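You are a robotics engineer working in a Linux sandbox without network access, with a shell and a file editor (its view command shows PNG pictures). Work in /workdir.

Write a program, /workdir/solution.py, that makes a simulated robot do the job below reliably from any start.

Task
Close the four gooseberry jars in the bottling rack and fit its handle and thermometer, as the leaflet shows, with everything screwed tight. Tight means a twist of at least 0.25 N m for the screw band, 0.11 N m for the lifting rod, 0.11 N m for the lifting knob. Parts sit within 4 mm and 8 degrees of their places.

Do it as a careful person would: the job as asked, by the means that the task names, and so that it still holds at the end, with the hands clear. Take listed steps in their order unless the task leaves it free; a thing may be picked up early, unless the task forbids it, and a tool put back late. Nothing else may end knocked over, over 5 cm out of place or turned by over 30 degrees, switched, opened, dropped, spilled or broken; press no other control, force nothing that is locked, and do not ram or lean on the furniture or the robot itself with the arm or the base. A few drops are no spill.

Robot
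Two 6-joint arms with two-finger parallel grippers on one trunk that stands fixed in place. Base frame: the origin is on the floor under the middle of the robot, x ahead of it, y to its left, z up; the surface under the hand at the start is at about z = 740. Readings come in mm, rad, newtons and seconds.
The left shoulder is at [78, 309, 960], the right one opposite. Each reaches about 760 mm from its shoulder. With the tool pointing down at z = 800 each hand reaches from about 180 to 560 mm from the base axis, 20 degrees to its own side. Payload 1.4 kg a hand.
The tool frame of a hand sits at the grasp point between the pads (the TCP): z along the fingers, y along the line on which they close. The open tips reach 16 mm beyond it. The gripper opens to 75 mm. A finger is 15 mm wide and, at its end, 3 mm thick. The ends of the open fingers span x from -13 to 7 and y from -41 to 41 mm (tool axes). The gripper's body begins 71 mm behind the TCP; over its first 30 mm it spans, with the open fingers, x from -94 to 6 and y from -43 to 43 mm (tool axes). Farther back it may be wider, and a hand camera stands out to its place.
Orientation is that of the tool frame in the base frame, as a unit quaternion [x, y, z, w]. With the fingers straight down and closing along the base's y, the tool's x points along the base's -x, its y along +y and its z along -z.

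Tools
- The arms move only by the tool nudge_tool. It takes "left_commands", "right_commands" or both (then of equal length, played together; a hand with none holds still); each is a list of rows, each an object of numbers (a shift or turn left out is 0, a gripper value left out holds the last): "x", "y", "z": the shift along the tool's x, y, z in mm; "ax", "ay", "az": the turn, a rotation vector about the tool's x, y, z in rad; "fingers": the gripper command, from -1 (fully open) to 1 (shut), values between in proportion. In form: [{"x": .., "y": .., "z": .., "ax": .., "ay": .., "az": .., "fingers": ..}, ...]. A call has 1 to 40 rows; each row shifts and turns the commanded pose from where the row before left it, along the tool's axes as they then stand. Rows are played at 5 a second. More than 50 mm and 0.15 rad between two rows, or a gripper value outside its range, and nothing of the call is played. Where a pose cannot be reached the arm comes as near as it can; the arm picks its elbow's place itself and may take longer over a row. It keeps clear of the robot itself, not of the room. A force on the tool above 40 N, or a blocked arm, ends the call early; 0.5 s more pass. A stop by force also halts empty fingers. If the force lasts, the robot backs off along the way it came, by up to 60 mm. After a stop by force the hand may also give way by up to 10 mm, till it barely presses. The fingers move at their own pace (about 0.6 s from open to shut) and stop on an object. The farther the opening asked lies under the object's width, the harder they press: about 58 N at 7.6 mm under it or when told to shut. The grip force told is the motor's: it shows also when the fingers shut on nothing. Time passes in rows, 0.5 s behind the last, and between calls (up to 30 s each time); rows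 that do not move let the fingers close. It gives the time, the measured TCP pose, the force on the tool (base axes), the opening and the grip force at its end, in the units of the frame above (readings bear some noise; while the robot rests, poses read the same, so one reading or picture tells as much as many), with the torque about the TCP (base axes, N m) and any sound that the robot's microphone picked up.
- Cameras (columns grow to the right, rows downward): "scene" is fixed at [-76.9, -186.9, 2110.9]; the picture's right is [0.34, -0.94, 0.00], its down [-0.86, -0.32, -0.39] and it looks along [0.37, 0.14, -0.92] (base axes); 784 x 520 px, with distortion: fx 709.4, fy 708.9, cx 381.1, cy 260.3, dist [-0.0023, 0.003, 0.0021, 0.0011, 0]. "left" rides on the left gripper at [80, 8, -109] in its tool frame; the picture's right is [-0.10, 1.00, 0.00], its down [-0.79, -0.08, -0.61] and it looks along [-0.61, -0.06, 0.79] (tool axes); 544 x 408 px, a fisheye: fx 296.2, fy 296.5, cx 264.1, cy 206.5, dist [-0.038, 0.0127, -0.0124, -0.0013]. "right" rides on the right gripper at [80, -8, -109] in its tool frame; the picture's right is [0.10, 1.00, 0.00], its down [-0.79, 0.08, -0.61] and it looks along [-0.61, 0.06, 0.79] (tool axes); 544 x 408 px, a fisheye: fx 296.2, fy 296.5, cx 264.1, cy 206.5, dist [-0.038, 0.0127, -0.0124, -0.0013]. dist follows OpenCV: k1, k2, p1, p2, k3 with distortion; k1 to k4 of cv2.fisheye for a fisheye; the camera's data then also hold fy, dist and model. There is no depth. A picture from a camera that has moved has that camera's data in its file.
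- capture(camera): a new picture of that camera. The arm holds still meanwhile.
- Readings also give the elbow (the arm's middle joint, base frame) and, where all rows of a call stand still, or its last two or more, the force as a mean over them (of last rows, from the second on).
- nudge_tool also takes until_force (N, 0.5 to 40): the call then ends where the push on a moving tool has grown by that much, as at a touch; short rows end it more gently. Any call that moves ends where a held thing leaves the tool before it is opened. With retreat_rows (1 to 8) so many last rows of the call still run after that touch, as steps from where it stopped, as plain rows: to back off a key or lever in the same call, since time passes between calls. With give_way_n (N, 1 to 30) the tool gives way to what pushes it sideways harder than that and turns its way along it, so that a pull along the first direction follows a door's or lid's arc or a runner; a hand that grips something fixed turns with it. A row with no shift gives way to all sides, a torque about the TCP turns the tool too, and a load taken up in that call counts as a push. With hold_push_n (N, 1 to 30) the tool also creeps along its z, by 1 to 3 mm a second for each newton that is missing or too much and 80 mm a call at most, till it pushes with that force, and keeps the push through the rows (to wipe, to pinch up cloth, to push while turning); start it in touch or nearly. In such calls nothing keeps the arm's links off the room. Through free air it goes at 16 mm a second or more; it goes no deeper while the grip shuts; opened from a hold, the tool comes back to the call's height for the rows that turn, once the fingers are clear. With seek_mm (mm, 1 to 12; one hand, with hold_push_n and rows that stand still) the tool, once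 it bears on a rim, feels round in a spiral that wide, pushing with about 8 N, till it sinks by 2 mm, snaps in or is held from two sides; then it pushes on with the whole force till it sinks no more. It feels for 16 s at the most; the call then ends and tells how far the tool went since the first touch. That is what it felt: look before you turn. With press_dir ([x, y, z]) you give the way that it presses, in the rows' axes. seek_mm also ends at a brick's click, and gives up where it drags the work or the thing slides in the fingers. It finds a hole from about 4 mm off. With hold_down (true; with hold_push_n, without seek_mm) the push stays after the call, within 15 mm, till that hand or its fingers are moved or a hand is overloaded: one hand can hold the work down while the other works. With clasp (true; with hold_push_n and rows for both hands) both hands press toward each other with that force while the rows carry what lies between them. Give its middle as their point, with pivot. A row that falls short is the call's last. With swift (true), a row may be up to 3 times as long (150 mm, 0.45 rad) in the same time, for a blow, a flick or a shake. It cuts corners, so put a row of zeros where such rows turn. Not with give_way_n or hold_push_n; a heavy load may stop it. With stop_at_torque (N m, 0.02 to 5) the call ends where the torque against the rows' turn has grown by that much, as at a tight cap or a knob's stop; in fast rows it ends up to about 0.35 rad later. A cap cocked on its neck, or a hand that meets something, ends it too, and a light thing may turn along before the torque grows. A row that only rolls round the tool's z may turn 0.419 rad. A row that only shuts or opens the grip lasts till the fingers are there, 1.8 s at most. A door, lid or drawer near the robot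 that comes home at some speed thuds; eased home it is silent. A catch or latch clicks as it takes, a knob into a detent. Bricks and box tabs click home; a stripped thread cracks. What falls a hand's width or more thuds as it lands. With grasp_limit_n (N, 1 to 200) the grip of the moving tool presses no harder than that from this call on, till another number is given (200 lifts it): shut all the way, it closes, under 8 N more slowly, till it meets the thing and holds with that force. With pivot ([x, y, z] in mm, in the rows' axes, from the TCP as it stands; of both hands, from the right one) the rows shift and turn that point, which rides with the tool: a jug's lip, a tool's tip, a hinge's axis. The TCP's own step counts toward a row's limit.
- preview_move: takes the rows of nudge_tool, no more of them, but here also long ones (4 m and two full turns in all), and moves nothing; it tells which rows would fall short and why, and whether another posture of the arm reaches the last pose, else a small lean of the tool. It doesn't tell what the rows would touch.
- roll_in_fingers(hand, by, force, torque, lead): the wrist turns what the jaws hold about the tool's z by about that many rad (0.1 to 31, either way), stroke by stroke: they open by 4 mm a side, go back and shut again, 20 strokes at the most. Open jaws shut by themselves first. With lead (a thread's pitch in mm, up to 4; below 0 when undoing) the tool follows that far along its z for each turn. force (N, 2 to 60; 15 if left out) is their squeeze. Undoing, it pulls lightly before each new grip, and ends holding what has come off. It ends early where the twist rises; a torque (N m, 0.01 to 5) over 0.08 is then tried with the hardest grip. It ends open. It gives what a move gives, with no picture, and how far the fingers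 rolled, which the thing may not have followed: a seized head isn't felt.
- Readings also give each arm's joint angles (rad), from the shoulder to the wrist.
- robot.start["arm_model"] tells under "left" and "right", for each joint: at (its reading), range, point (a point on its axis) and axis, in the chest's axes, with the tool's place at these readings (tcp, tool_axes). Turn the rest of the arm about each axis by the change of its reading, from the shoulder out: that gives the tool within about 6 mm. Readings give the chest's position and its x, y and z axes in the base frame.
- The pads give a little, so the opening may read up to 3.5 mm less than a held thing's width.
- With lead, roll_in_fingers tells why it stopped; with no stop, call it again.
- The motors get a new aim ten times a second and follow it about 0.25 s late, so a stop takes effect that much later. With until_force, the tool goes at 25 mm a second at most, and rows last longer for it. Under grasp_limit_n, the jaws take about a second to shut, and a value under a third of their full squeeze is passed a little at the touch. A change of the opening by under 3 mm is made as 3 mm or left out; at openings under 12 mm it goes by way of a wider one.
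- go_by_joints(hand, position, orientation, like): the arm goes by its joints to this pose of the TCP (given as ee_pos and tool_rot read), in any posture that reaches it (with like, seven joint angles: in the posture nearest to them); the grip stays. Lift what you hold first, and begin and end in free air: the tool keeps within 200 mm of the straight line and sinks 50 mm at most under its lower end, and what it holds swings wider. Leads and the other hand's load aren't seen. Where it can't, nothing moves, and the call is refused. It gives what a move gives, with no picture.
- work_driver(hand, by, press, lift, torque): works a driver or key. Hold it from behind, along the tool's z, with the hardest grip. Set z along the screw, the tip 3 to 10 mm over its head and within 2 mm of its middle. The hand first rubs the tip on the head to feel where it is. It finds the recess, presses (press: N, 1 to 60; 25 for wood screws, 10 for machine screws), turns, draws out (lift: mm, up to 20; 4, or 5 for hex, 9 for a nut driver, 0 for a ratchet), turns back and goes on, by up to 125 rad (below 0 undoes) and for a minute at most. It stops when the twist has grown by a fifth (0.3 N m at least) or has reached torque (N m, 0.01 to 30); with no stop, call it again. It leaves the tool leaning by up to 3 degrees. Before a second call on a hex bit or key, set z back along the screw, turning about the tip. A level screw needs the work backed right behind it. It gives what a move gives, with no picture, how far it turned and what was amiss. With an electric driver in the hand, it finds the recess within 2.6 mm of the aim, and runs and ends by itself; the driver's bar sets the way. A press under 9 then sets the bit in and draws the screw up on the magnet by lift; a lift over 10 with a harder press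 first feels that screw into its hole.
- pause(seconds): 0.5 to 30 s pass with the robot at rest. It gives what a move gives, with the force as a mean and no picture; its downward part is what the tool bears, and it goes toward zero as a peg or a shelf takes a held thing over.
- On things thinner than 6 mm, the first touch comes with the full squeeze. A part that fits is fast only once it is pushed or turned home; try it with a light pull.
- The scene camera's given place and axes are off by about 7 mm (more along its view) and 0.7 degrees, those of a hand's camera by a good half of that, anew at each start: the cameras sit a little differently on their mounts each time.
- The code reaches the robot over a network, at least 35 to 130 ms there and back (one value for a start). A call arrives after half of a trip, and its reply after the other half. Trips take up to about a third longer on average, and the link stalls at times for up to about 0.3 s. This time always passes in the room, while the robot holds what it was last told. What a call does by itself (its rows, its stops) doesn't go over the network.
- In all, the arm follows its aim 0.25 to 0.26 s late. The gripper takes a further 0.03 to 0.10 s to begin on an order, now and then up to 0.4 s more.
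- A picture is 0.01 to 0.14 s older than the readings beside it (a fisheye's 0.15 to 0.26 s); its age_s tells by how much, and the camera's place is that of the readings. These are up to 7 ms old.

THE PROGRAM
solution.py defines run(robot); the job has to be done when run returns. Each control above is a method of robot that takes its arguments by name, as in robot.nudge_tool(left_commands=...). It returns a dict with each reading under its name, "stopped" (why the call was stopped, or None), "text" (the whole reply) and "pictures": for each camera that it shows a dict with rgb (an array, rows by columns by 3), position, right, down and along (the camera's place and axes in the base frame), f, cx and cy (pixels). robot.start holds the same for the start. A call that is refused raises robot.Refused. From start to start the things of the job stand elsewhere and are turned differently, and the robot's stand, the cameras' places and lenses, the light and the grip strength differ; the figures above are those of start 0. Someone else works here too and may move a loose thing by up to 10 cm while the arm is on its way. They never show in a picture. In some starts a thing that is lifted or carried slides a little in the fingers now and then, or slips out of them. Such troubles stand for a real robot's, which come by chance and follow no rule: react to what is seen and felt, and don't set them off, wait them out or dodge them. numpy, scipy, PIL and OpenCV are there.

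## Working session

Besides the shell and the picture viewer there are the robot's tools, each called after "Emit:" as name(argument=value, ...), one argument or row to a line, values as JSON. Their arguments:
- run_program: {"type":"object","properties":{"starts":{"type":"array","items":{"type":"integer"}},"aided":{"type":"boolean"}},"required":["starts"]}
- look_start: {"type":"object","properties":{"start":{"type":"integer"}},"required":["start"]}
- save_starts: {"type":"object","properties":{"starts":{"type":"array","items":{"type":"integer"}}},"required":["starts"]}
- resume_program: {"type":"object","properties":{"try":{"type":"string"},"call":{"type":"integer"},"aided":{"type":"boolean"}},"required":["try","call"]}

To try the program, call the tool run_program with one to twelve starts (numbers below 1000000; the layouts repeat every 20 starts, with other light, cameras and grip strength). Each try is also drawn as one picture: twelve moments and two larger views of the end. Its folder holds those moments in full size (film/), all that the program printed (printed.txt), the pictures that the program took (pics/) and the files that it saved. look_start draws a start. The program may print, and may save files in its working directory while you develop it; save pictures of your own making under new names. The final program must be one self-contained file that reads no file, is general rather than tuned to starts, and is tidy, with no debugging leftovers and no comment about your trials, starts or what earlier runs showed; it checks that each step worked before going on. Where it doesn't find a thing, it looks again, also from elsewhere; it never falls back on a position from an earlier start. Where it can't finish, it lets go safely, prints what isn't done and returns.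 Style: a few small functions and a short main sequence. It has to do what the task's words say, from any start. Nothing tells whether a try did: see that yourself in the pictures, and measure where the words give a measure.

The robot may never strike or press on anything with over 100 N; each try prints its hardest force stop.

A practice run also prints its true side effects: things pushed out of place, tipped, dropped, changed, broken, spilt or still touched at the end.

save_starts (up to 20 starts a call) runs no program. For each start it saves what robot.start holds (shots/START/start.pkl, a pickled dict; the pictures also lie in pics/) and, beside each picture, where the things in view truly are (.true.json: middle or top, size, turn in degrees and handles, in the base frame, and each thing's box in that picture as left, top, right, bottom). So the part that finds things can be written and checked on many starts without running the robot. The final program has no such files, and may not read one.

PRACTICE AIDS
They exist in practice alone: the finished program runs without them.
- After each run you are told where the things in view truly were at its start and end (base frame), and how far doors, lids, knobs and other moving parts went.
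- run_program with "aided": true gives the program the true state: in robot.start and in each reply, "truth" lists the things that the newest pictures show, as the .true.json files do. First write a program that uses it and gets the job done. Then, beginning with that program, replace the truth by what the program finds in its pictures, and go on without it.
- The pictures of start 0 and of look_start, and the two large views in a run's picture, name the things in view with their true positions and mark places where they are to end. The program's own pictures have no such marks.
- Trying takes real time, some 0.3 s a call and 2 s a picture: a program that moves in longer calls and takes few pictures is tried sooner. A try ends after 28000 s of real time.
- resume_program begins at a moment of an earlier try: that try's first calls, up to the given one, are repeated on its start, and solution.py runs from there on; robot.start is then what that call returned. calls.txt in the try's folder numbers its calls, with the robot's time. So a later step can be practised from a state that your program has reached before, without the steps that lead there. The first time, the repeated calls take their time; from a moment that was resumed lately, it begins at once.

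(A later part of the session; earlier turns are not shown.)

Emit:
run_program(
  starts=[0],
  aided=true,
)

```text
start 0: the program ran to its end; ended at 30 s after 34 calls; force stops 0; side effects: none; picture: runs/004_start0/film.png
truly, at the start (base frame, mm): bottling rack middle [437.0, -76.0, 765.0], turned -94.0 degrees; gooseberry jar middle [324.0, -470.0, 776.0], turned 68.0 degrees; rubber ring middle [285.0, 85.0, 764.0], turned -90.0 degrees; glass lid middle [255.0, 27.0, 752.0], turned 80.0 degrees; gooseberry jar middle [611.0, -277.0, 776.0], turned 149.0 degrees; rubber ring middle [360.0, 85.0, 764.0], turned -90.0 degrees; glass lid middle [360.0, 160.0, 761.0], turned -90.0 degrees; gooseberry jar middle [527.0, -476.0, 776.0], turned 65.0 degrees; rubber ring middle [435.0, 85.0, 764.0], turned -90.0 degrees; glass lid middle [435.0, 160.0, 761.0], turned -90.0 degrees; gooseberry jar middle [249.0, -190.0, 776.0], turned -98.0 degrees; rubber ring middle [510.0, 85.0, 764.0], turned -90.0 degrees; glass lid middle [380.0, 293.0, 752.0], turned -110.0 degrees; bottling thermometer middle [510.0, 235.0, 821.0], turned -90.0 degrees; screw band middle [257.0, -346.0, 760.0], turned -45.0 degrees; screw band middle [360.0, -383.0, 760.0], turned -90.0 degrees
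truly, at the end (base frame, mm): bottling rack middle [437.0, -76.0, 765.0], turned -94.0 degrees; gooseberry jar middle [324.0, -470.0, 776.0], turned 68.0 degrees; rubber ring middle [285.0, 85.0, 764.0], turned -90.0 degrees; glass lid middle [255.0, 27.0, 752.0], turned 80.0 degrees; gooseberry jar middle [611.0, -277.0, 776.0], turned 149.0 degrees; rubber ring middle [360.0, 85.0, 764.0], turned -90.0 degrees; glass lid middle [360.0, 160.0, 761.0], turned -90.0 degrees; gooseberry jar middle [527.0, -476.0, 776.0], turned 65.0 degrees; rubber ring middle [435.0, 85.0, 764.0], turned -90.0 degrees; glass lid middle [435.0, 160.0, 761.0], turned -90.0 degrees; gooseberry jar middle [249.0, -190.0, 776.0], turned -98.0 degrees; rubber ring middle [510.0, 85.0, 764.0], turned -90.0 degrees; glass lid middle [380.0, 293.0, 752.0], turned -110.0 degrees; bottling thermometer middle [510.0, 235.0, 821.0], turned -90.0 degrees; screw band middle [257.0, -346.0, 760.0], turned -45.0 degrees; screw band middle [360.0, -383.0, 760.0], turned -90.0 degrees
/workdir/runs/004_start0 ['.link', 'solution.py', 'printed.txt', 'pics'] ['Refused', 'start']
a err [-1.3  0.5  0.4] [ 0.23  0.23 -0.23] None [] 1.4 [-4.6, 0.5, -1.2] 1.0
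['stopped', 'text', 'taken', 'truth', 'pictures'] 0.954545259475708
taken
leafR err [ 0.8 -0.2  3.5] [ 0.47 -0.39 -0.03] None [] 3.4 [5.9, 2.5, 2.9] 1.43
leafR2 err [-60.3 -23.1  59.9] [ 0.7  -1.32  0.01] None [] 4.4 [-1.2, -1.1, 0.7] 0.75
leafR3 err [ -65.2 -116.6   41.5] [-0.04  1.47  0.23] None [] 5.2 [2.2, -0.2, -0.1] 0.56
leafR4 err [ -63.3 -186.4   54.3] [ 0.88 -1.32  0.27] None [] 6.1 [-1.5, -0.6, 1.0] 0.6
rack err [ -64.1 -186.2   43.4] [ 0.11 -0.34 -0.11] None [] 8.3 [2.9, 0.9, -0.6] 1.51
rack2 err [ -61.5 -186.1   48.7] [ 0.11 -1.15 -0.23] None [] 9.3 [-0.6, 0.0, 0.3] 0.66
mid err [ -64.9 -186.9   46.6] [-0.34 -0.46 -0.11] None [] 11.5 [-5.0, 3.0, -1.6] 1.54
band err [ -64.  -186.5   48. ] [-0.23 -0.11  0.  ] None [] 13.1 [-3.3, 2.2, -0.1] 1.47
up err [ -64.6 -187.    41.7] [ 0.11  0.46 -0.11] None [] 14.3 [-1.9, 1.4, -0.9] 0.86
jar err [-123.1 -125.1   68.9] [-0.8  -0.69 -0.23] None [] 15.3 [-3.5, 2.6, -1.5] 0.71
up err [-122.5 -125.5   62.9] [-0.69 -0.46 -0.23] None [] 17.3 [2.9, -1.9, 1.8] 1.22
up err [-1.1  1.7  0.5] [-0.23 -0.23  0.  ] None [] 20.1 [-4.3, 1.7, -3.0] 2.02
ring err [0.8 0.  3.2] [-0.34 -0.46  0.  ] None [] 21.9 [2.1, -0.8, 0.7] 1.15
up err [-2.5  1.3 -6.5] [0.23 0.8  0.  ] None [] 23.5 [-2.8, 1.4, -1.0] 1.1
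rod err [ 1.  -1.8 -0.4] [-0.11  0.    0.23] None [] 25.1 [1.7, -1.1, 0.7] 1.32
thermo err [-28.8  -0.7  -2.2] [0.11 0.8  0.23] None [] 26.7 [4.3, -0.6, 2.4] 1.09
up err [-30.8  -0.3  -6.8] [-0.23  0.92  0.34] None [] 28.8 [1.6, -0.1, -0.3] 1.5
knob err [-25.9   0.3   0.8] [ 0.11 -0.46  0.23] None [] 30.3 [-0.8, 0.4, 0.9] 1.36
```

```bash
cd /workdir; ls runs/004_start0/pics/*.png | tr '\n' ' '; cat > dev/mont.py <<'E'
import cv2,numpy as np,sys,os
def mont(files,out,cols=3,rot=True,scale=1,crop=None):
    ims=[]
    for f in files:
        im=cv2.imread(f) if isinstance(f,str) else f
        if crop: im=im[crop[1]:crop[3],crop[0]:crop[2]]
        if rot: im=im[::-1,::-1].copy()
        if scale!=1: im=cv2.resize(im,None,fx=scale,fy=scale,interpolation=cv2.INTER_CUBIC if scale>1 else cv2.INTER_AREA)
        im=np.ascontiguousarray(im)
        if isinstance(f,str): cv2.putText(im,os.path.basename(f)[:-4],(3,14),0,.5,(0,255,255),1)
        ims.append(im)
    h=max(i.shape[0] for i in ims); w=max(i.shape[1] for i in ims)
    rows=(len(ims)+cols-1)//cols
    M=np.zeros((rows*h,cols*w,3),np.uint8)
    for k,im in enumerate(ims): M[k//cols*h:k//cols*h+im.shape[0],k%cols*w:k%cols*w+im.shape[1]]=im
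    cv2.imwrite(out,M)
if __name__=='__main__':
    import argparse
    a=argparse.ArgumentParser(); a.add_argument('f',nargs='+'); a.add_argument('-o',default='/tmp/m.png'); a.add_argument('-c',type=int,default=3); a.add_argument('-s',type=float,default=1); a.add_argument('-n',action='store_true'); a.add_argument('--crop',type=int,nargs=4)
    a=a.parse_args(); mont(a.f,a.o,a.c,not a.n,a.s,a.crop)
E
P=runs/004_start0/pics; python3 dev/mont.py $P/004_right.png $P/006_right.png $P/012_right.png $P/014_right.png $P/017_right.png $P/020_right.png -o /tmp/m1.png;  python3 dev/mont.py $P/02[3-9]_left.png $P/03*_left.png -o /tmp/m2.png
```

```text
runs/004_start0/pics/000_left.png runs/004_start0/pics/000_right.png runs/004_start0/pics/000_scene.png runs/004_start0/pics/002_right.png runs/004_start0/pics/004_right.png runs/004_start0/pics/006_right.png runs/004_start0/pics/009_right.png runs/004_start0/pics/011_right.png runs/004_start0/pics/013_right.png runs/004_start0/pics/015_right.png runs/004_start0/pics/019_right.png runs/004_start0/pics/022_right.png runs/004_start0/pics/026_left.png runs/004_start0/pics/028_left.png runs/004_start0/pics/032_left.png runs/004_start0/pics/034_left.png runs/004_start0/pics/038_left.png runs/004_start0/pics/039_scene.png [ WARN:0@0.032] global loadsave.cpp:275 findDecoder imread_('runs/004_start0/pics/012_right.png'): can't open/read file: check file path/integrity
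Traceback (most recent call last):
  File "/workdir/dev/mont.py", line 20, in <module>
    a=a.parse_args(); mont(a.f,a.o,a.c,not a.n,a.s,a.crop)
                      ~~~~^^^^^^^^^^^^^^^^^^^^^^^^^^^^^^^^
  File "/workdir/dev/mont.py", line 7, in mont
    if rot: im=im[::-1,::-1].copy()
               ~~^^^^^^^^^^^
TypeError: 'NoneType' object is not subscriptable
```

View /tmp/m1.png

```text
The path /tmp/m1.png does not exist. Please provide a valid path.
```

View /tmp/m2.png

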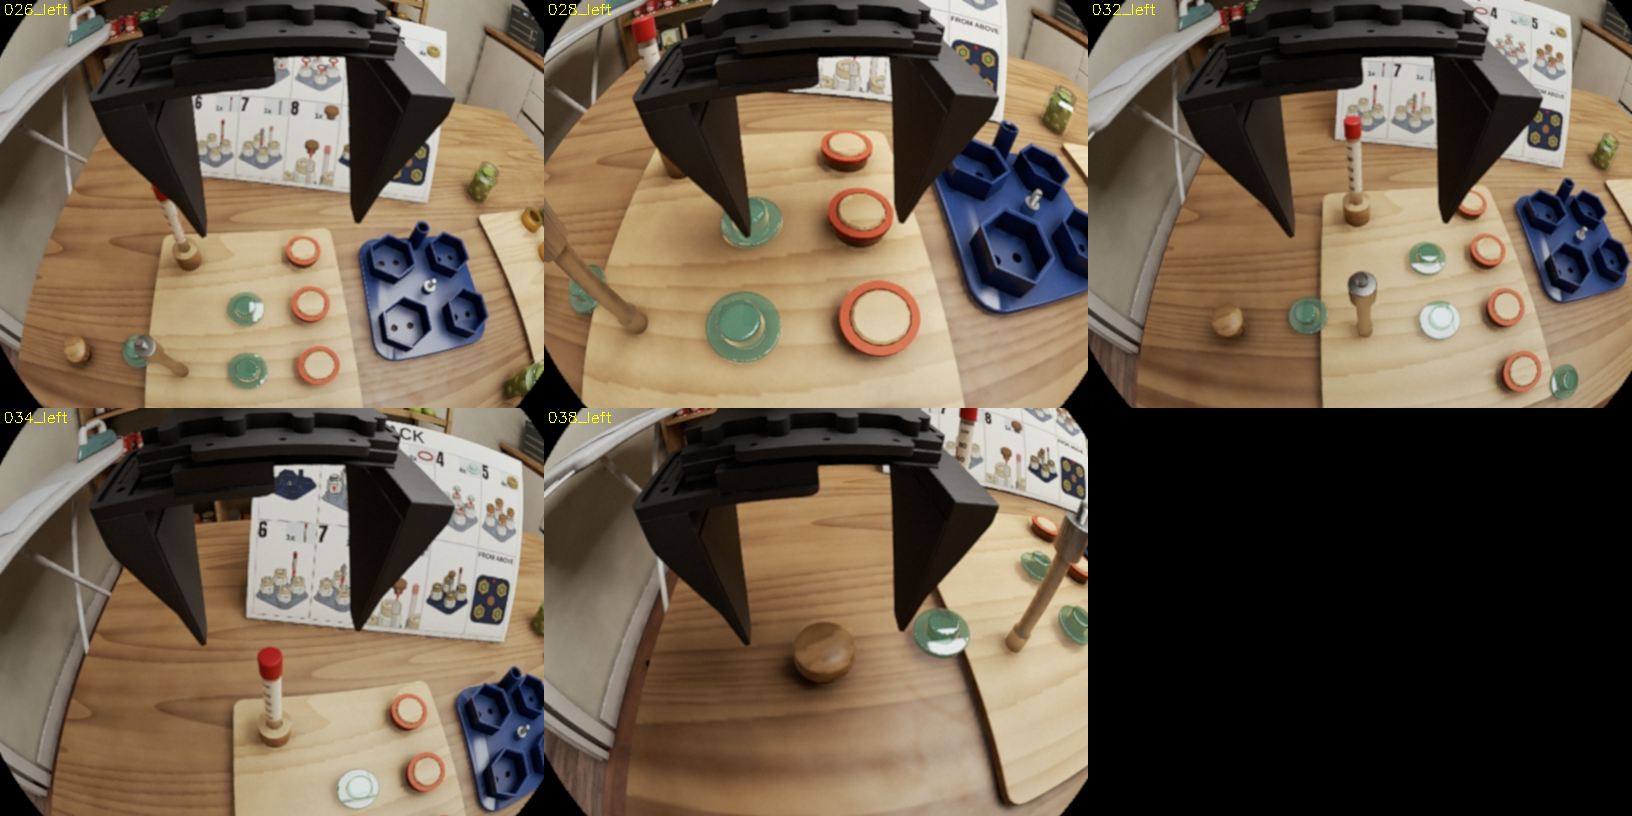

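```bash
cd /workdir; P=runs/004_start0/pics; python3 dev/mont.py $P/004_right.png $P/006_right.png $P/013_right.png $P/015_right.png $P/019_right.png $P/022_right.png -o /tmp/m1.png; python3 - <<'E'
import cv2,numpy as np
im=cv2.imread('/workdir/shots/17/pics/000_scene.png'); 
im=cv2.imread('/workdir/shots/18/pics/000_scene.png')
src=np.float32([[77,117],[328,-8],[369,145],[177,245]])
dst=np.float32([[0,0],[1400,0],[1400,900],[0,900]])
cv2.imwrite('/tmp/leaf.png',cv2.warpPerspective(im,cv2.getPerspectiveTransform(src,dst),(1400,900),flags=cv2.INTER_CUBIC))
E
```

```text
(no output)
```

View /tmp/m1.png

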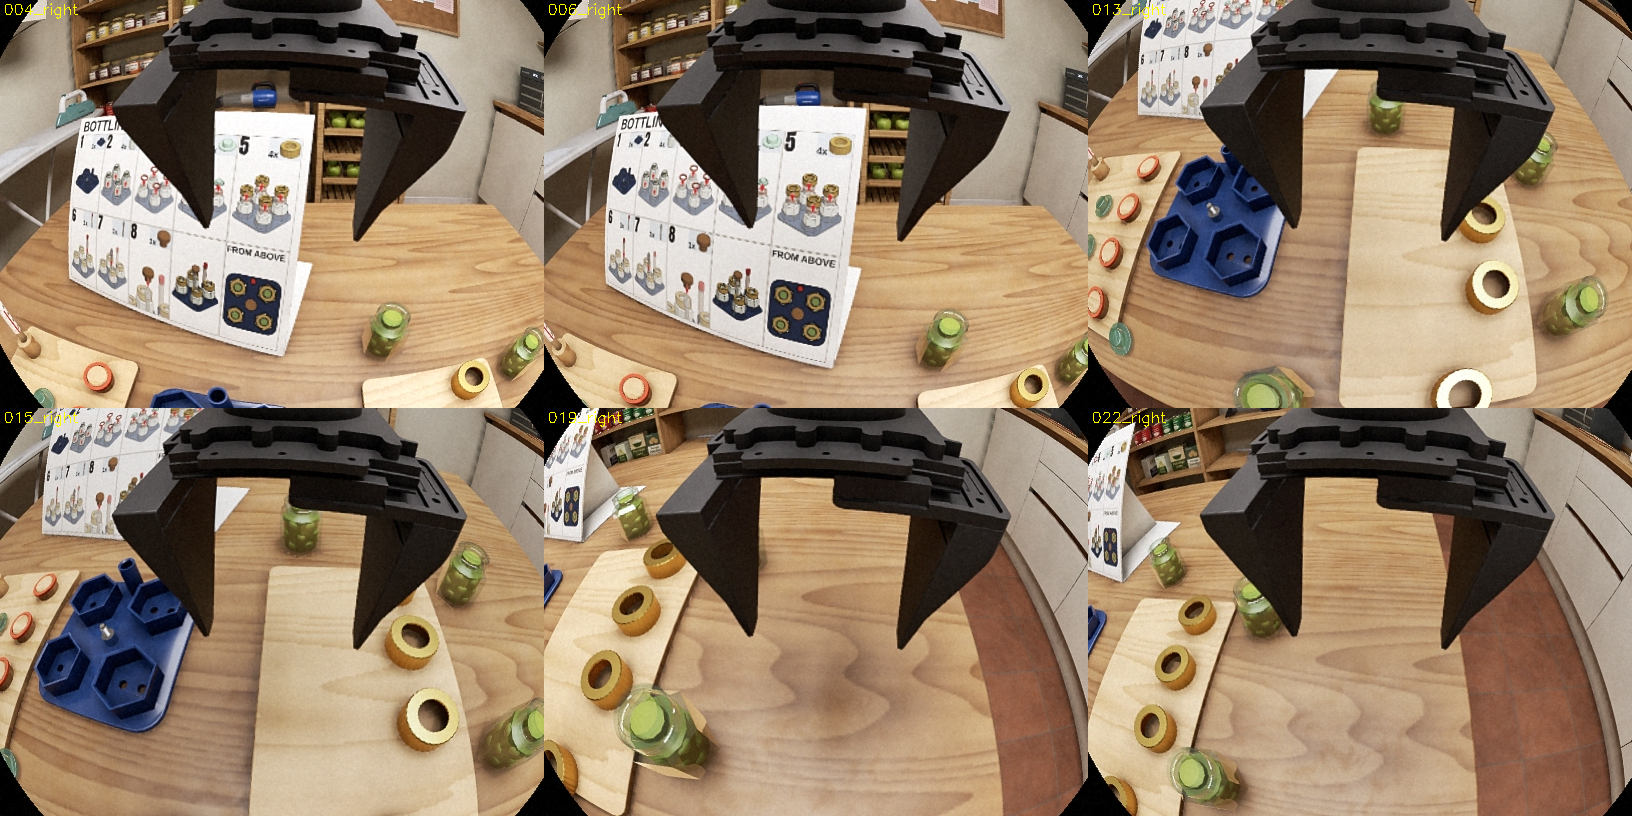

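View /tmp/leaf.png

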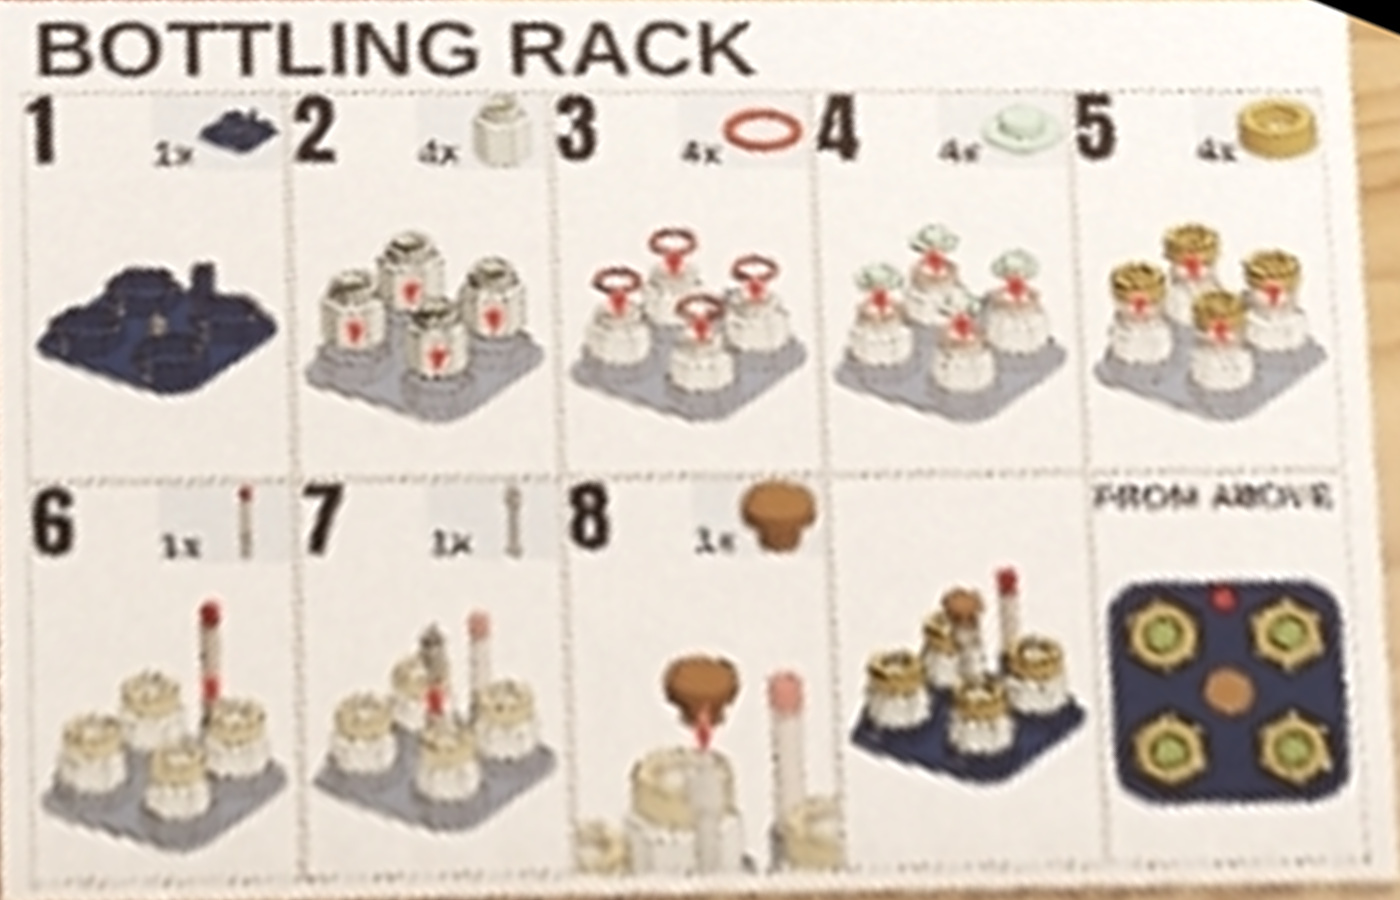

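```bash
cd /workdir; cat > dev/kin.py <<'E'
import numpy as np
from scipy.spatial.transform import Rotation as Rot
J=[0,1,3,4,5,6]
def rotv(v):
    t=np.linalg.norm(v)
    if t<1e-12: return np.eye(3)
    x,y,z=np.asarray(v)/t; K=np.array([[0,-z,y],[z,0,-x],[-y,x,0]])
    return np.eye(3)+np.sin(t)*K+(1-np.cos(t))*K@K
def logr(R): return Rot.from_matrix(R).as_rotvec()
def mk(p,R=np.eye(3)):
    T=np.eye(4);T[:3,:3]=R;T[:3,3]=p;return T
def down(yaw=0,pitch=0):
    return rotv([0,0,np.radians(yaw)])@rotv([0,-np.radians(pitch),0])@np.diag([-1.,1,-1])
def read(r,h): return mk(r[h+'_ee_pos'],Rot.from_quat(r[h+'_tool_rot']).as_matrix())
def joints(r,h): return np.array(r[h+'_joint angles'])[J]
class Kin:
    def __init__(s,start,h):
        m=start['arm_model'][h]; c=np.array(start['chest position'])
        s.at=np.array(m['at'])[J]; s.rng=np.array(m['range'])[J]
        s.pt=np.array(m['point'])[J]+c; s.ax=np.array(m['axis'])[J]; s.ax/=np.linalg.norm(s.ax,axis=1)[:,None]
        u,_,vt=np.linalg.svd(np.array(m['tool_axes']).T)
        s.T0=mk(np.array(m['tcp'])+c,u@vt)
    def fk(s,q,jac=False):
        T=np.eye(4);P=[];A=[]
        for p,a,d in zip(s.pt,s.ax,q-s.at):
            P.append(T[:3,:3]@p+T[:3,3]);A.append(T[:3,:3]@a)
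            R=rotv(a*d);T=T@mk(p-R@p,R)
        T=T@s.T0
        if not jac: return T
        P=np.array(P);A=np.array(A)
        return T,np.vstack([np.cross(A,T[:3,3]-P).T,A.T]),P,A
    def ik(s,T,q=None,n=40):
        q=(s.at if q is None else q).copy(); W=np.array([1,1,1,200,200,200.])
        for i in range(n):
            F,Jm,_,_=s.fk(q,True)
            e=np.r_[T[:3,3]-F[:3,3],logr(T[:3,:3]@F[:3,:3].T)]*W
            if np.linalg.norm(e)<0.01: break
            Jm=Jm*W[:,None]
            d=np.linalg.solve(Jm.T@Jm+25*np.eye(6),Jm.T@e)
            q=np.clip(q+d*min(1,0.4/np.abs(d).max()),s.rng[:,0],s.rng[:,1])
        return q,np.linalg.norm(e)
def rows_to(A,B,step=30,ang=0.12):
    rv=logr(A[:3,:3].T@B[:3,:3]); dp=B[:3,3]-A[:3,3]
    n=int(max(1,np.ceil(np.linalg.norm(dp)/step),np.ceil(np.linalg.norm(rv)/ang)))
    rows=[];R=A[:3,:3]
    for i in range(n):
        rows.append(dict(zip(('x','y','z','ax','ay','az'),map(float,np.r_[R.T@dp,rv]/n))))
        R=R@rotv(rv/n)
    return rows
E
cat > /tmp/b.py <<'E'
import sys;sys.path.insert(0,'/workdir/dev')
from kin import *
import pickle
np.set_printoptions(precision=2,suppress=True,linewidth=200)
L=pickle.load(open('runs/004_start0/log.pkl','rb'))
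K={h:Kin(L[0],h) for h in('left','right')}
for r in L[:12]:
    if 'clock' in r:
        for h in ['right']:
            F=K[h].fk(joints(r,h));T=read(r,h)
            print(r['tag'],h,F[:3,3]-T[:3,3],np.degrees(logr(F[:3,:3]@T[:3,:3].T)),joints(r,h))
print(L[5]['text'])
k=K['right']
for z in (760,810,860,900,950):
  for pitch in (0,10,20,30,45,60,75,90):
    o=[]
    for yaw in (0,30,60,90,115):
        ok=[]
        for r in range(100,800,10):
            R=rotv([0,-np.radians(pitch),0])@down(yaw)
            q,e=k.ik(mk([60+r,-300,z],R),np.array([0,.8,1.2,1.1,1.57,-np.radians(yaw)]))
            if e<.5: ok.append(r)
        o.append((ok[0],ok[-1]) if ok else None)
    print(z,pitch,o)
E
python3 /tmp/b.py
```

```text
start right [ 0.09  0.15 -0.07] [0.05 0.06 0.  ] [0.3  0.27 1.61 1.27 1.56 0.3 ]
a right [-0.03 -0.05  0.31] [-0.02 -0.13  0.  ] [0.13 0.46 1.17 1.51 1.57 0.13]
leafR right [ 0.28  0.09 -0.  ] [-0.06 -0.11 -0.02] [0.32 0.83 0.55 1.42 1.68 0.31]
leafR2 right [-0.32  0.18  0.41] [-0.01 -0.    0.06] [0.33 1.   0.28 1.5  1.68 0.31]
leafR3 right [-0.11 -0.13 -0.28] [-0.06  0.02 -0.03] [0.34 1.03 0.3  1.51 1.68 0.32]
leafR4 right [-0.41  0.27  0.21] [0.03 0.08 0.07] [0.36 0.98 0.34 1.47 1.68 0.34]
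rack right [-0.15 -0.52 -0.48] [-0.09  0.02 -0.05] [0.1  0.36 1.63 1.15 1.57 0.11]
clock: 4.4
left_ee_pos: [285.3, 428.6, 958.9]
left_tool_rot: [-0.004, 1.0, 0.003, 0.003]
left_contact_force: [0.2, 0.3, 0.4]
left_ft_torque: [0.03, -0.02, -0.01]
left_gripper_width: 75.0
left_grasp_force: 0.0
left_joint angles: [-0.445, 0.096, 0.0, 1.808, 1.229, 1.573, -0.438]
left_elbow: [101.1, 319.1, 1222.9]
right_ee_pos: [539.7, -143.1, 989.9]
right_tool_rot: [0.001, 0.983, 0.006, 0.185]
right_contact_force: [-1.2, -1.1, 0.7]
right_ft_torque: [-0.02, -0.04, 0.03]
right_gripper_width: 75.0
right_grasp_force: 0.0
right_joint angles: [0.325, 0.998, 0.0, 0.283, 1.503, 1.676, 0.307]
right_elbow: [289.0, -223.0, 1103.1]
right hand out of reach, approached as far as the arm can: row 2 (row 2: joint 4 at its end (1 is at the shoulder); short by 28.0 mm and 0.0 rad)
right joints allow a turn about the tool's z of: [1.745, -0.175]
chest position: [-0.1, -0.0, 959.9]
chest axes: [[1.0, 0.0, 0.0], [0.0, 1.0, 0.0], [0.0, 0.0, 1.0]]
760 0 [(100, 490), (100, 490), (100, 510), (100, 530), (110, 550)]
760 10 [(100, 530), (100, 530), (110, 550), (130, 570), (150, 590)]
760 20 [(140, 570), (140, 580), (160, 590), (180, 610), (200, 630)]
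760 30 [(190, 610), (190, 620), (200, 630), (220, 650), (240, 670)]
760 45 [(250, 670), (250, 670), (260, 680), (270, 700), (270, 710)]
760 60 [(320, 720), (320, 720), (100, 720), (100, 730), (100, 740)]
760 75 [(460, 740), (470, 740), (100, 740), (100, 740), (100, 740)]
760 90 [(580, 750), (580, 750), (590, 740), (100, 730), (590, 720)]
810 0 [(100, 480), (100, 490), (100, 500), (100, 520), (100, 540)]
810 10 [(100, 520), (100, 530), (100, 540), (100, 560), (100, 580)]
810 20 [(100, 560), (100, 570), (100, 590), (120, 610), (160, 630)]
810 30 [(130, 610), (140, 610), (160, 630), (190, 650), (220, 660)]
810 45 [(230, 670), (240, 670), (250, 680), (270, 700), (290, 710)]
810 60 [(300, 720), (300, 720), (100, 730), (100, 740), (100, 750)]
810 75 [(410, 750), (420, 750), (100, 750), (100, 750), (100, 760)]
810 90 [(560, 760), (560, 760), (570, 750), (100, 750), (100, 740)]
860 0 [(100, 470), (100, 470), (100, 490), (100, 510), (100, 530)]
860 10 [(100, 510), (100, 520), (100, 530), (100, 550), (100, 570)]
860 20 [(100, 550), (100, 560), (100, 570), (100, 600), (100, 620)]
860 30 [(100, 600), (100, 600), (100, 620), (100, 640), (100, 660)]
860 45 [(130, 660), (100, 670), (100, 680), (100, 700), (100, 710)]
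860 60 [(270, 710), (110, 720), (100, 730), (100, 740), (100, 750)]
860 75 [(330, 750), (330, 750), (100, 760), (100, 760), (100, 760)]
860 90 [(520, 770), (520, 770), (540, 760), (100, 760), (100, 760)]
900 0 [(100, 450), (100, 450), (100, 470), (100, 490), (100, 510)]
900 10 [(100, 500), (100, 500), (100, 520), (100, 540), (100, 560)]
900 20 [(100, 540), (100, 550), (100, 560), (100, 580), (100, 600)]
900 30 [(100, 590), (100, 590), (100, 610), (100, 630), (100, 650)]
900 45 [(110, 650), (100, 660), (100, 670), (100, 690), (100, 700)]
900 60 [(180, 710), (130, 710), (120, 720), (100, 730), (100, 750)]
900 75 [(320, 750), (150, 750), (100, 760), (100, 760), (100, 770)]
900 90 [(470, 770), (480, 770), (500, 770), (100, 770), (100, 760)]
950 0 [(100, 410), (100, 420), (100, 430), (100, 450), (100, 470)]
950 10 [(100, 470), (100, 480), (100, 490), (100, 520), (100, 540)]
950 20 [(100, 520), (100, 520), (100, 540), (100, 560), (100, 590)]
950 30 [(100, 560), (100, 570), (100, 590), (100, 610), (110, 630)]
950 45 [(100, 630), (100, 640), (110, 650), (120, 670), (130, 690)]
950 60 [(160, 700), (130, 700), (140, 710), (140, 730), (150, 740)]
950 75 [(220, 740), (220, 750), (160, 750), (150, 760), (100, 770)]
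950 90 [(340, 770), (340, 770), (400, 770), (100, 770), (100, 770)]
```

```bash
cd /workdir; cat > dev/rig.py <<'E'
import pickle,time
from kin import *
class Rig:
    def __init__(s,robot):
        s.robot=robot; s.r=robot.start; s.log=[dict(robot.start,tag='start')]
        s.K={h:Kin(robot.start,h) for h in('left','right')}
        s.cmd={h:read(s.r,h) for h in s.K}
    def path_ok(s,h,T):
        A=s.cmd[h];q=joints(s.r,h);rv=logr(A[:3,:3].T@T[:3,:3])
        for t in np.linspace(0,1,9)[1:]:
            q,e=s.K[h].ik(mk(A[:3,3]+t*(T[:3,3]-A[:3,3]),A[:3,:3]@rotv(rv*t)),q)
            k=s.K[h]
            if e>.5 or (q<k.rng[:,0]+.06).any() or (q>k.rng[:,1]-.06).any() or q[2]<.3: return False
        return True
    def go(s,h,T,tag='',step=30,wait=0,fingers=None,**kw):
        rows=rows_to(s.cmd[h],T,step)+[{}]*wait
        rows=[dict(r) if r else dict(x=0.) for r in rows]
        if fingers is not None: rows[0]['fingers']=fingers
        s.r=s.robot.nudge_tool(**{h+'_commands':rows},**kw); s.cmd[h]=T
        s.log.append(dict(s.r,tag=tag,hand=h,cmd=T))
        if s.r['stopped'] or 'reach' in s.r['text']: print(tag,s.r['stopped'],[l for l in s.r['text'].split('\n') if 'reach' in l])
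        return s.r
    def pic(s,c,tag=''):
        r=s.robot.capture(camera=c); s.log.append(dict(r,tag=tag,cam=c,state=s.r)); return r
    def save(s): pickle.dump(s.log,open('log.pkl','wb'))
E
cat > solution.py <<'E'
import sys;sys.path.insert(0,'/workdir/dev')
from rig import *
def run(robot):
    t0=time.time(); print('begin',t0)
    g=Rig(robot); rng=np.random.default_rng(1)
    rack=np.array([t for t in robot.start['truth'] if 'rack' in t['name']][0]['centre'])
    park={'left':mk([230,480,970],down(20)),'right':mk([230,-480,970],down(-20))}
    for h in park: g.go(h,park[h],'park')
    g.pic('scene','scene')
    for h,sg in(('right',-1),('left',1)):
        n=0
        g.go(h,mk([330,sg*60,960],down(-sg*30)),'via')
        for it in range(3000):
            az=np.degrees(np.arctan2(rack[1]-300*sg,rack[0]-60))
            R=rotv([0,0,np.radians(az)])@rotv([np.radians(rng.uniform(-12,12)),0,0])@rotv([0,-np.radians(rng.uniform(-20,35)),0])@down(rng.uniform(-100,100))
            d=rng.uniform(190,300)
            aim=rack+np.r_[rng.uniform(-40,40,2),-10]
            v=np.array([-.61+.3,0,.79+.15]);v/=np.linalg.norm(v)
            p=aim-R@(np.array([80,8*sg,-109])+d*v)
            if p[2]<850 or p[2]>990 or p[0]>rack[0]+30 or abs(p[1]-rack[1])>110: continue
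            T=mk(p,R)
            if (T@[80,0,-109,1])[2]<930 or (T@[-94,0,-71,1])[2]<915: continue
            if not g.path_ok(h,T): continue
            g.go(h,T,'view',wait=2); g.pic(h,'rack'); n+=1
            if n==16: break
        T=mk([rack[0]-60,rack[1]+sg*60,900],down(-sg*30)); g.go(h,T,'base',wait=2)
        for ax in range(3):
            for d in [1,1,1,1,1,1,-1,-1,-1,-1,-1,-1,-1,-1,2,2,2]:
                if h=='left' and ax!=2: continue
                T=T.copy();T[ax,3]+=d; g.go(h,T,'step%d'%ax)
        g.go(h,mk([330,sg*60,960],down(-sg*30)),'via')
        g.go(h,park[h],'park')
    g.save(); print('end',time.time(),time.time()-t0)
E
```

```text
(no output)
```

Emit:
run_program(
  starts=[0,18],
  aided=true,
)

```text
start 0: the program ran to its end; ended at 172 s after 143 calls; force stops 0; side effects: none; picture: runs/005_start0/film.png
truly, at the start (base frame, mm): bottling rack middle [437.0, -76.0, 765.0], turned -94.0 degrees; gooseberry jar middle [324.0, -470.0, 776.0], turned 68.0 degrees; rubber ring middle [285.0, 85.0, 764.0], turned -90.0 degrees; glass lid middle [255.0, 27.0, 752.0], turned 80.0 degrees; gooseberry jar middle [611.0, -277.0, 776.0], turned 149.0 degrees; rubber ring middle [360.0, 85.0, 764.0], turned -90.0 degrees; glass lid middle [360.0, 160.0, 761.0], turned -90.0 degrees; gooseberry jar middle [527.0, -476.0, 776.0], turned 65.0 degrees; rubber ring middle [435.0, 85.0, 764.0], turned -90.0 degrees; glass lid middle [435.0, 160.0, 761.0], turned -90.0 degrees; gooseberry jar middle [249.0, -190.0, 776.0], turned -98.0 degrees; rubber ring middle [510.0, 85.0, 764.0], turned -90.0 degrees; glass lid middle [380.0, 293.0, 752.0], turned -110.0 degrees; bottling thermometer middle [510.0, 235.0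, 821.0], turned -90.0 degrees; screw band middle [257.0, -346.0, 760.0], turned -45.0 degrees; screw band middle [360.0, -383.0, 760.0], turned -90.0 degrees
truly, at the end (base frame, mm): bottling rack middle [437.0, -76.0, 765.0], turned -94.0 degrees; gooseberry jar middle [324.0, -470.0, 776.0], turned 68.0 degrees; rubber ring middle [285.0, 85.0, 764.0], turned -90.0 degrees; glass lid middle [255.0, 27.0, 752.0], turned 80.0 degrees; gooseberry jar middle [611.0, -277.0, 776.0], turned 149.0 degrees; rubber ring middle [360.0, 85.0, 764.0], turned -90.0 degrees; glass lid middle [360.0, 160.0, 761.0], turned -90.0 degrees; gooseberry jar middle [527.0, -476.0, 776.0], turned 65.0 degrees; rubber ring middle [435.0, 85.0, 764.0], turned -90.0 degrees; glass lid middle [435.0, 160.0, 761.0], turned -90.0 degrees; gooseberry jar middle [249.0, -190.0, 776.0], turned -98.0 degrees; rubber ring middle [510.0, 85.0, 764.0], turned -90.0 degrees; glass lid middle [380.0, 293.0, 752.0], turned -110.0 degrees; bottling thermometer middle [510.0, 235.0, 821.0], turned -90.0 degrees; screw band middle [257.0, -346.0, 760.0], turned -45.0 degrees; screw band middle [360.0, -383.0, 760.0], turned -90.0 degrees
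begin 1798557167.8989377
end 1798557342.2517715 174.3528344631195

start 18: the program ran to its end; ended at 185 s after 143 calls; force stops 0; side effects: none; picture: runs/005_start18/film.png
truly, at the start (base frame, mm): bottling rack middle [467.0, -28.0, 765.0], turned -88.0 degrees; gooseberry jar middle [308.0, -170.0, 781.0], turned 126.0 degrees; rubber ring middle [335.0, 135.0, 764.0], turned -90.0 degrees; glass lid middle [329.0, 376.0, 751.0], turned 54.0 degrees; gooseberry jar middle [449.0, -213.0, 786.0], turned 1.0 degrees; rubber ring middle [410.0, 135.0, 764.0], turned -90.0 degrees; glass lid middle [410.0, 210.0, 761.0], turned -90.0 degrees; gooseberry jar middle [621.0, -414.0, 776.0], turned 101.0 degrees; rubber ring middle [485.0, 135.0, 764.0], turned -90.0 degrees; glass lid middle [485.0, 210.0, 761.0], turned -90.0 degrees; gooseberry jar middle [627.0, -257.0, 782.0], turned 138.0 degrees; rubber ring middle [560.0, 135.0, 764.0], turned -90.0 degrees; glass lid middle [604.0, 34.0, 751.0], turned -110.0 degrees; bottling thermometer middle [560.0, 285.0, 821.0], turned -90.0 degrees; screw band middle [299.0, -315.0, 760.0], turned -4.0 degrees; screw band middle [410.0, -342.0, 760.0], turned -89.0 degrees
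truly, at the end (base frame, mm): bottling rack middle [467.0, -28.0, 765.0], turned -88.0 degrees; gooseberry jar middle [308.0, -170.0, 781.0], turned 126.0 degrees; rubber ring middle [335.0, 135.0, 764.0], turned -90.0 degrees; glass lid middle [329.0, 376.0, 751.0], turned 54.0 degrees; gooseberry jar middle [449.0, -213.0, 786.0], turned 1.0 degrees; rubber ring middle [410.0, 135.0, 764.0], turned -90.0 degrees; glass lid middle [410.0, 210.0, 761.0], turned -90.0 degrees; gooseberry jar middle [621.0, -414.0, 776.0], turned 101.0 degrees; rubber ring middle [485.0, 135.0, 764.0], turned -90.0 degrees; glass lid middle [485.0, 210.0, 761.0], turned -90.0 degrees; gooseberry jar middle [627.0, -257.0, 782.0], turned 138.0 degrees; rubber ring middle [560.0, 135.0, 764.0], turned -90.0 degrees; glass lid middle [604.0, 34.0, 751.0], turned -110.0 degrees; bottling thermometer middle [560.0, 285.0, 821.0], turned -90.0 degrees; screw band middle [299.0, -315.0, 760.0], turned -4.0 degrees; screw band middle [410.0, -342.0, 760.0], turned -89.0 degrees
begin 1798557168.5160298
end 1798557352.3560984 183.84006929397583
```

```bash
cd /workdir; cat > /tmp/b.py <<'E'
import sys;sys.path.insert(0,'/workdir/dev')
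from kin import *
import pickle
np.set_printoptions(precision=1,suppress=True,linewidth=200)
for run in ['005_start0','005_start18']:
  L=pickle.load(open(f'runs/{run}/log.pkl','rb'))
  K={h:Kin(L[0],h) for h in('left','right')}
  prev={h:joints(L[0],h) for h in K}
  D={h:[] for h in K}
  for r in L[1:]:
    if 'cmd' in r:
        h=r['hand'];T=read(r,h);q=joints(r,h)
        qc,_=K[h].ik(r['cmd'],q); qm,_=K[h].ik(T,q)
        if r['tag']=='view': D[h].append(np.r_[(qm-qc)*1e3,np.sign(qc-prev[h])])
        if run=='005_start0' and h=='right' and r['tag'] in('step0','step2','base'): print(r['tag'],r['cmd'][:3,3],T[:3,3]-r['cmd'][:3,3],(qm-qc)*1e3,np.array(r[h+'_contact_force']))
        prev[h]=qc
  for h in K:
    d=np.array(D[h])
    print(run,h,'pos dir',np.array([d[d[:,6+j]>0,j].mean() for j in range(6)]),'neg',np.array([d[d[:,6+j]<0,j].mean() for j in range(6)]),'sd',np.array([d[d[:,6+j]>0,j].std() for j in range(6)]))
E
python3 /tmp/b.py; P=runs/005_start18/pics; python3 dev/mont.py $(ls $P/*right.png | sed -n 2,7p) $(ls $P/*left.png | sed -n 2,4p) -o /tmp/m1.png
```

```text
base [ 377. -136.  900.] [ 0.  -0.7  0.5] [-2.2  4.6 -7.9  9.6  0.6  5.8] [-0.3 -0.4  0. ]
step0 [ 378. -136.  900.] [-0.4 -1.4  0.3] [-3.3  2.1 -3.2  7.4  0.6  4.7] [-0.2 -0.5  0.1]
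step0 [ 379. -136.  900.] [ 0.2 -0.6  0. ] [-1.9  5.8 -7.9  8.3  0.6  4.1] [-2.5 -0.7 -1.2]
step0 [ 380. -136.  900.] [-0.1 -0.7  0.1] [-1.8  4.5 -6.3  8.   0.6  4.2] [-1.  -0.3 -0.9]
step0 [ 381. -136.  900.] [-0.2 -0.6  0.6] [-1.5  4.  -7.5  9.7  0.6  4.5] [-0.8 -1.3 -0.5]
step0 [ 382. -136.  900.] [-0.4 -0.3  0.3] [-0.8  4.1 -6.5  8.7  0.7  7.1] [-1.1 -1.3 -0.5]
step0 [ 383. -136.  900.] [-0.8 -0.8 -0.1] [-1.2  2.  -1.6  5.9  0.7  4.8] [-1.1  0.1 -0.7]
step0 [ 382. -136.  900.] [ 0.  -0.4  0. ] [-1.3  5.5 -7.5  8.2  0.7  4.7] [-1.   0.7 -0.4]
step0 [ 381. -136.  900.] [0.6 0.4 0. ] [  0.1   9.1 -13.   10.2   0.6   3.6] [-0.1 -0.4 -0.5]
step0 [ 380. -136.  900.] [ 0.2  0.  -0.8] [ -0.7  11.4 -12.6  11.4  -0.2   2.8] [1.4 0.3 0.7]
step0 [ 379. -136.  900.] [ 1.  -0.4 -1. ] [ -1.9  16.  -18.5  15.1   1.3   1.7] [ 1.7  0.9 -0.3]
step0 [ 378. -136.  900.] [ 0.7 -1.1 -1.9] [ -3.4  18.2 -17.4  15.7   0.4   0.1] [-0.1  0.5  0.6]
step0 [ 377. -136.  900.] [ 0.6 -1.1 -2.2] [ -3.1  18.  -15.9  14.4   0.4  -1.5] [1.4 1.  1.5]
step0 [ 376. -136.  900.] [ 0.7 -1.6 -1.9] [ -4.7  19.1 -18.4  17.7  -0.   -1.2] [ 1.5 -0.2 -0.5]
step0 [ 375. -136.  900.] [ 0.5 -1.8 -2.1] [ -5.   18.2 -16.1  16.3  -0.   -1.4] [ 0.9  0.3 -0.8]
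step0 [ 377. -136.  900.] [-1.  -2.1 -1.9] [-3.9 12.3 -7.8 14.   0.  -0.3] [-0.4 -0.1 -0.2]
step0 [ 379. -136.  900.] [-1.2 -1.8 -0.6] [-3.3  3.  -0.4  7.6 -0.2  2.7] [-1.1  0.2  0. ]
step0 [ 381. -136.  900.] [-0.4 -0.7  0.5] [-1.3  1.3 -3.2  6.2  1.1  4.7] [-0.6 -0.8 -0.1]
step2 [ 381. -132.  901.] [ 0.4 -2.7 -1.3] [-6.8  7.5 -4.6  7.3 -0.2 -3.3] [-0.7 -0.2 -0.5]
step2 [ 381. -132.  902.] [ 0.1 -2.9 -1.9] [-6.3  8.8 -3.8  7.6  1.3 -2.7] [-0.5 -0.2 -0.2]
step2 [ 381. -132.  903.] [ 0.2 -2.1 -0.7] [-5.1  7.4 -6.9  9.7 -0.2 -3.5] [-0.8 -1.9 -1.1]
step2 [ 381. -132.  904.] [ 0.2 -2.1 -1.7] [-5.1  8.1 -3.9  6.  -0.2 -3.5] [-1.4 -0.1 -1.2]
step2 [ 381. -132.  905.] [-0.5 -2.5 -2.6] [-4.7  9.8 -2.1  6.9  0.8 -3.1] [ 0.2 -0.6 -0.8]
step2 [ 381. -132.  906.] [ 0.  -3.  -1.9] [-6.6 10.2 -5.5  9.9  0.8 -3. ] [-0.4 -0.2 -0.5]
step2 [ 381. -132.  905.] [-0.2 -1.9 -1.3] [-4.  11.1 -9.4 12.8  0.8 -0.4] [ 0.  -1.  -0.2]
step2 [ 381. -132.  904.] [ 0.1 -2.1 -0.4] [ -4.6   9.3 -10.5  13.8   1.3  -1. ] [-0.1  0.3 -0.1]
step2 [ 381. -132.  903.] [ 0.7 -1.9  0. ] [ -5.4   9.1 -12.4  13.4  -0.2  -1.9] [-3.1 -2.4 -0.9]
step2 [ 381. -132.  902.] [ 1.1 -1.8  0.5] [ -5.5   8.5 -13.7  13.5   0.2  -1.9] [0.4 1.1 1.3]
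step2 [ 381. -132.  901.] [ 1.  -1.8  1.5] [ -5.4   7.4 -16.1  16.9   0.2  -1.8] [ 1.  -1.4 -0.3]
step2 [ 381. -132.  900.] [ 0.4 -2.1  0.5] [-5.3  5.4 -8.9 11.8  0.2 -1.8] [1.  0.2 0. ]
step2 [ 381. -132.  899.] [ 1.  -1.9  1.4] [ -5.4   5.3 -12.7  13.7   0.6  -1.9] [0.9 0.7 0.9]
step2 [ 381. -132.  898.] [ 0.5 -1.9  0.9] [-4.8  3.8 -8.5 10.9  0.7 -1.3] [0.8 0.9 0. ]
step2 [ 381. -132.  900.] [-0.1 -1.5 -0.5] [-3.5  5.4 -4.9  7.8  0.2  0.1] [2.9 1.2 0.1]
step2 [ 381. -132.  902.] [-0.4 -2.2 -2. ] [-5.   8.  -2.2  6.3 -0.7 -1.5] [-1.   0.3 -0.9]
step2 [ 381. -132.  904.] [ 0.1 -2.  -2.2] [-5.   8.3 -2.2  4.1 -0.2 -1.4] [ 0.  -0.4 -0.5]
005_start0 left pos dir [-1.2 -2.4 -1.5 -4.   0.1 -4.2] neg [ 3.5  7.6 10.   1.3  3.6  4.8] sd [ 1.1 11.8  4.4  3.5  4.9  1.7]
005_start0 right pos dir [-5.9 -0.5 -5.1  5.2 -4.7 -6.1] neg [-0.5  7.7 -1.1  5.6 -1.2  2. ] sd [1.7 2.7 2.5 3.4 4.3 1.6]
005_start18 left pos dir [-2.3 -4.2 -0.  -4.3  0.2 -4.4] neg [3.5 7.7 6.7 0.5 4.  4.8] sd [1.8 4.8 7.4 7.4 4.9 3.2]
005_start18 right pos dir [-3.4 -2.9 -9.3  1.2 -2.2 -2.2] neg [ 0.3  8.8 -1.3  8.   1.9  4.8] sd [2.1 6.7 4.5 4.8 4.4 4.1]
```

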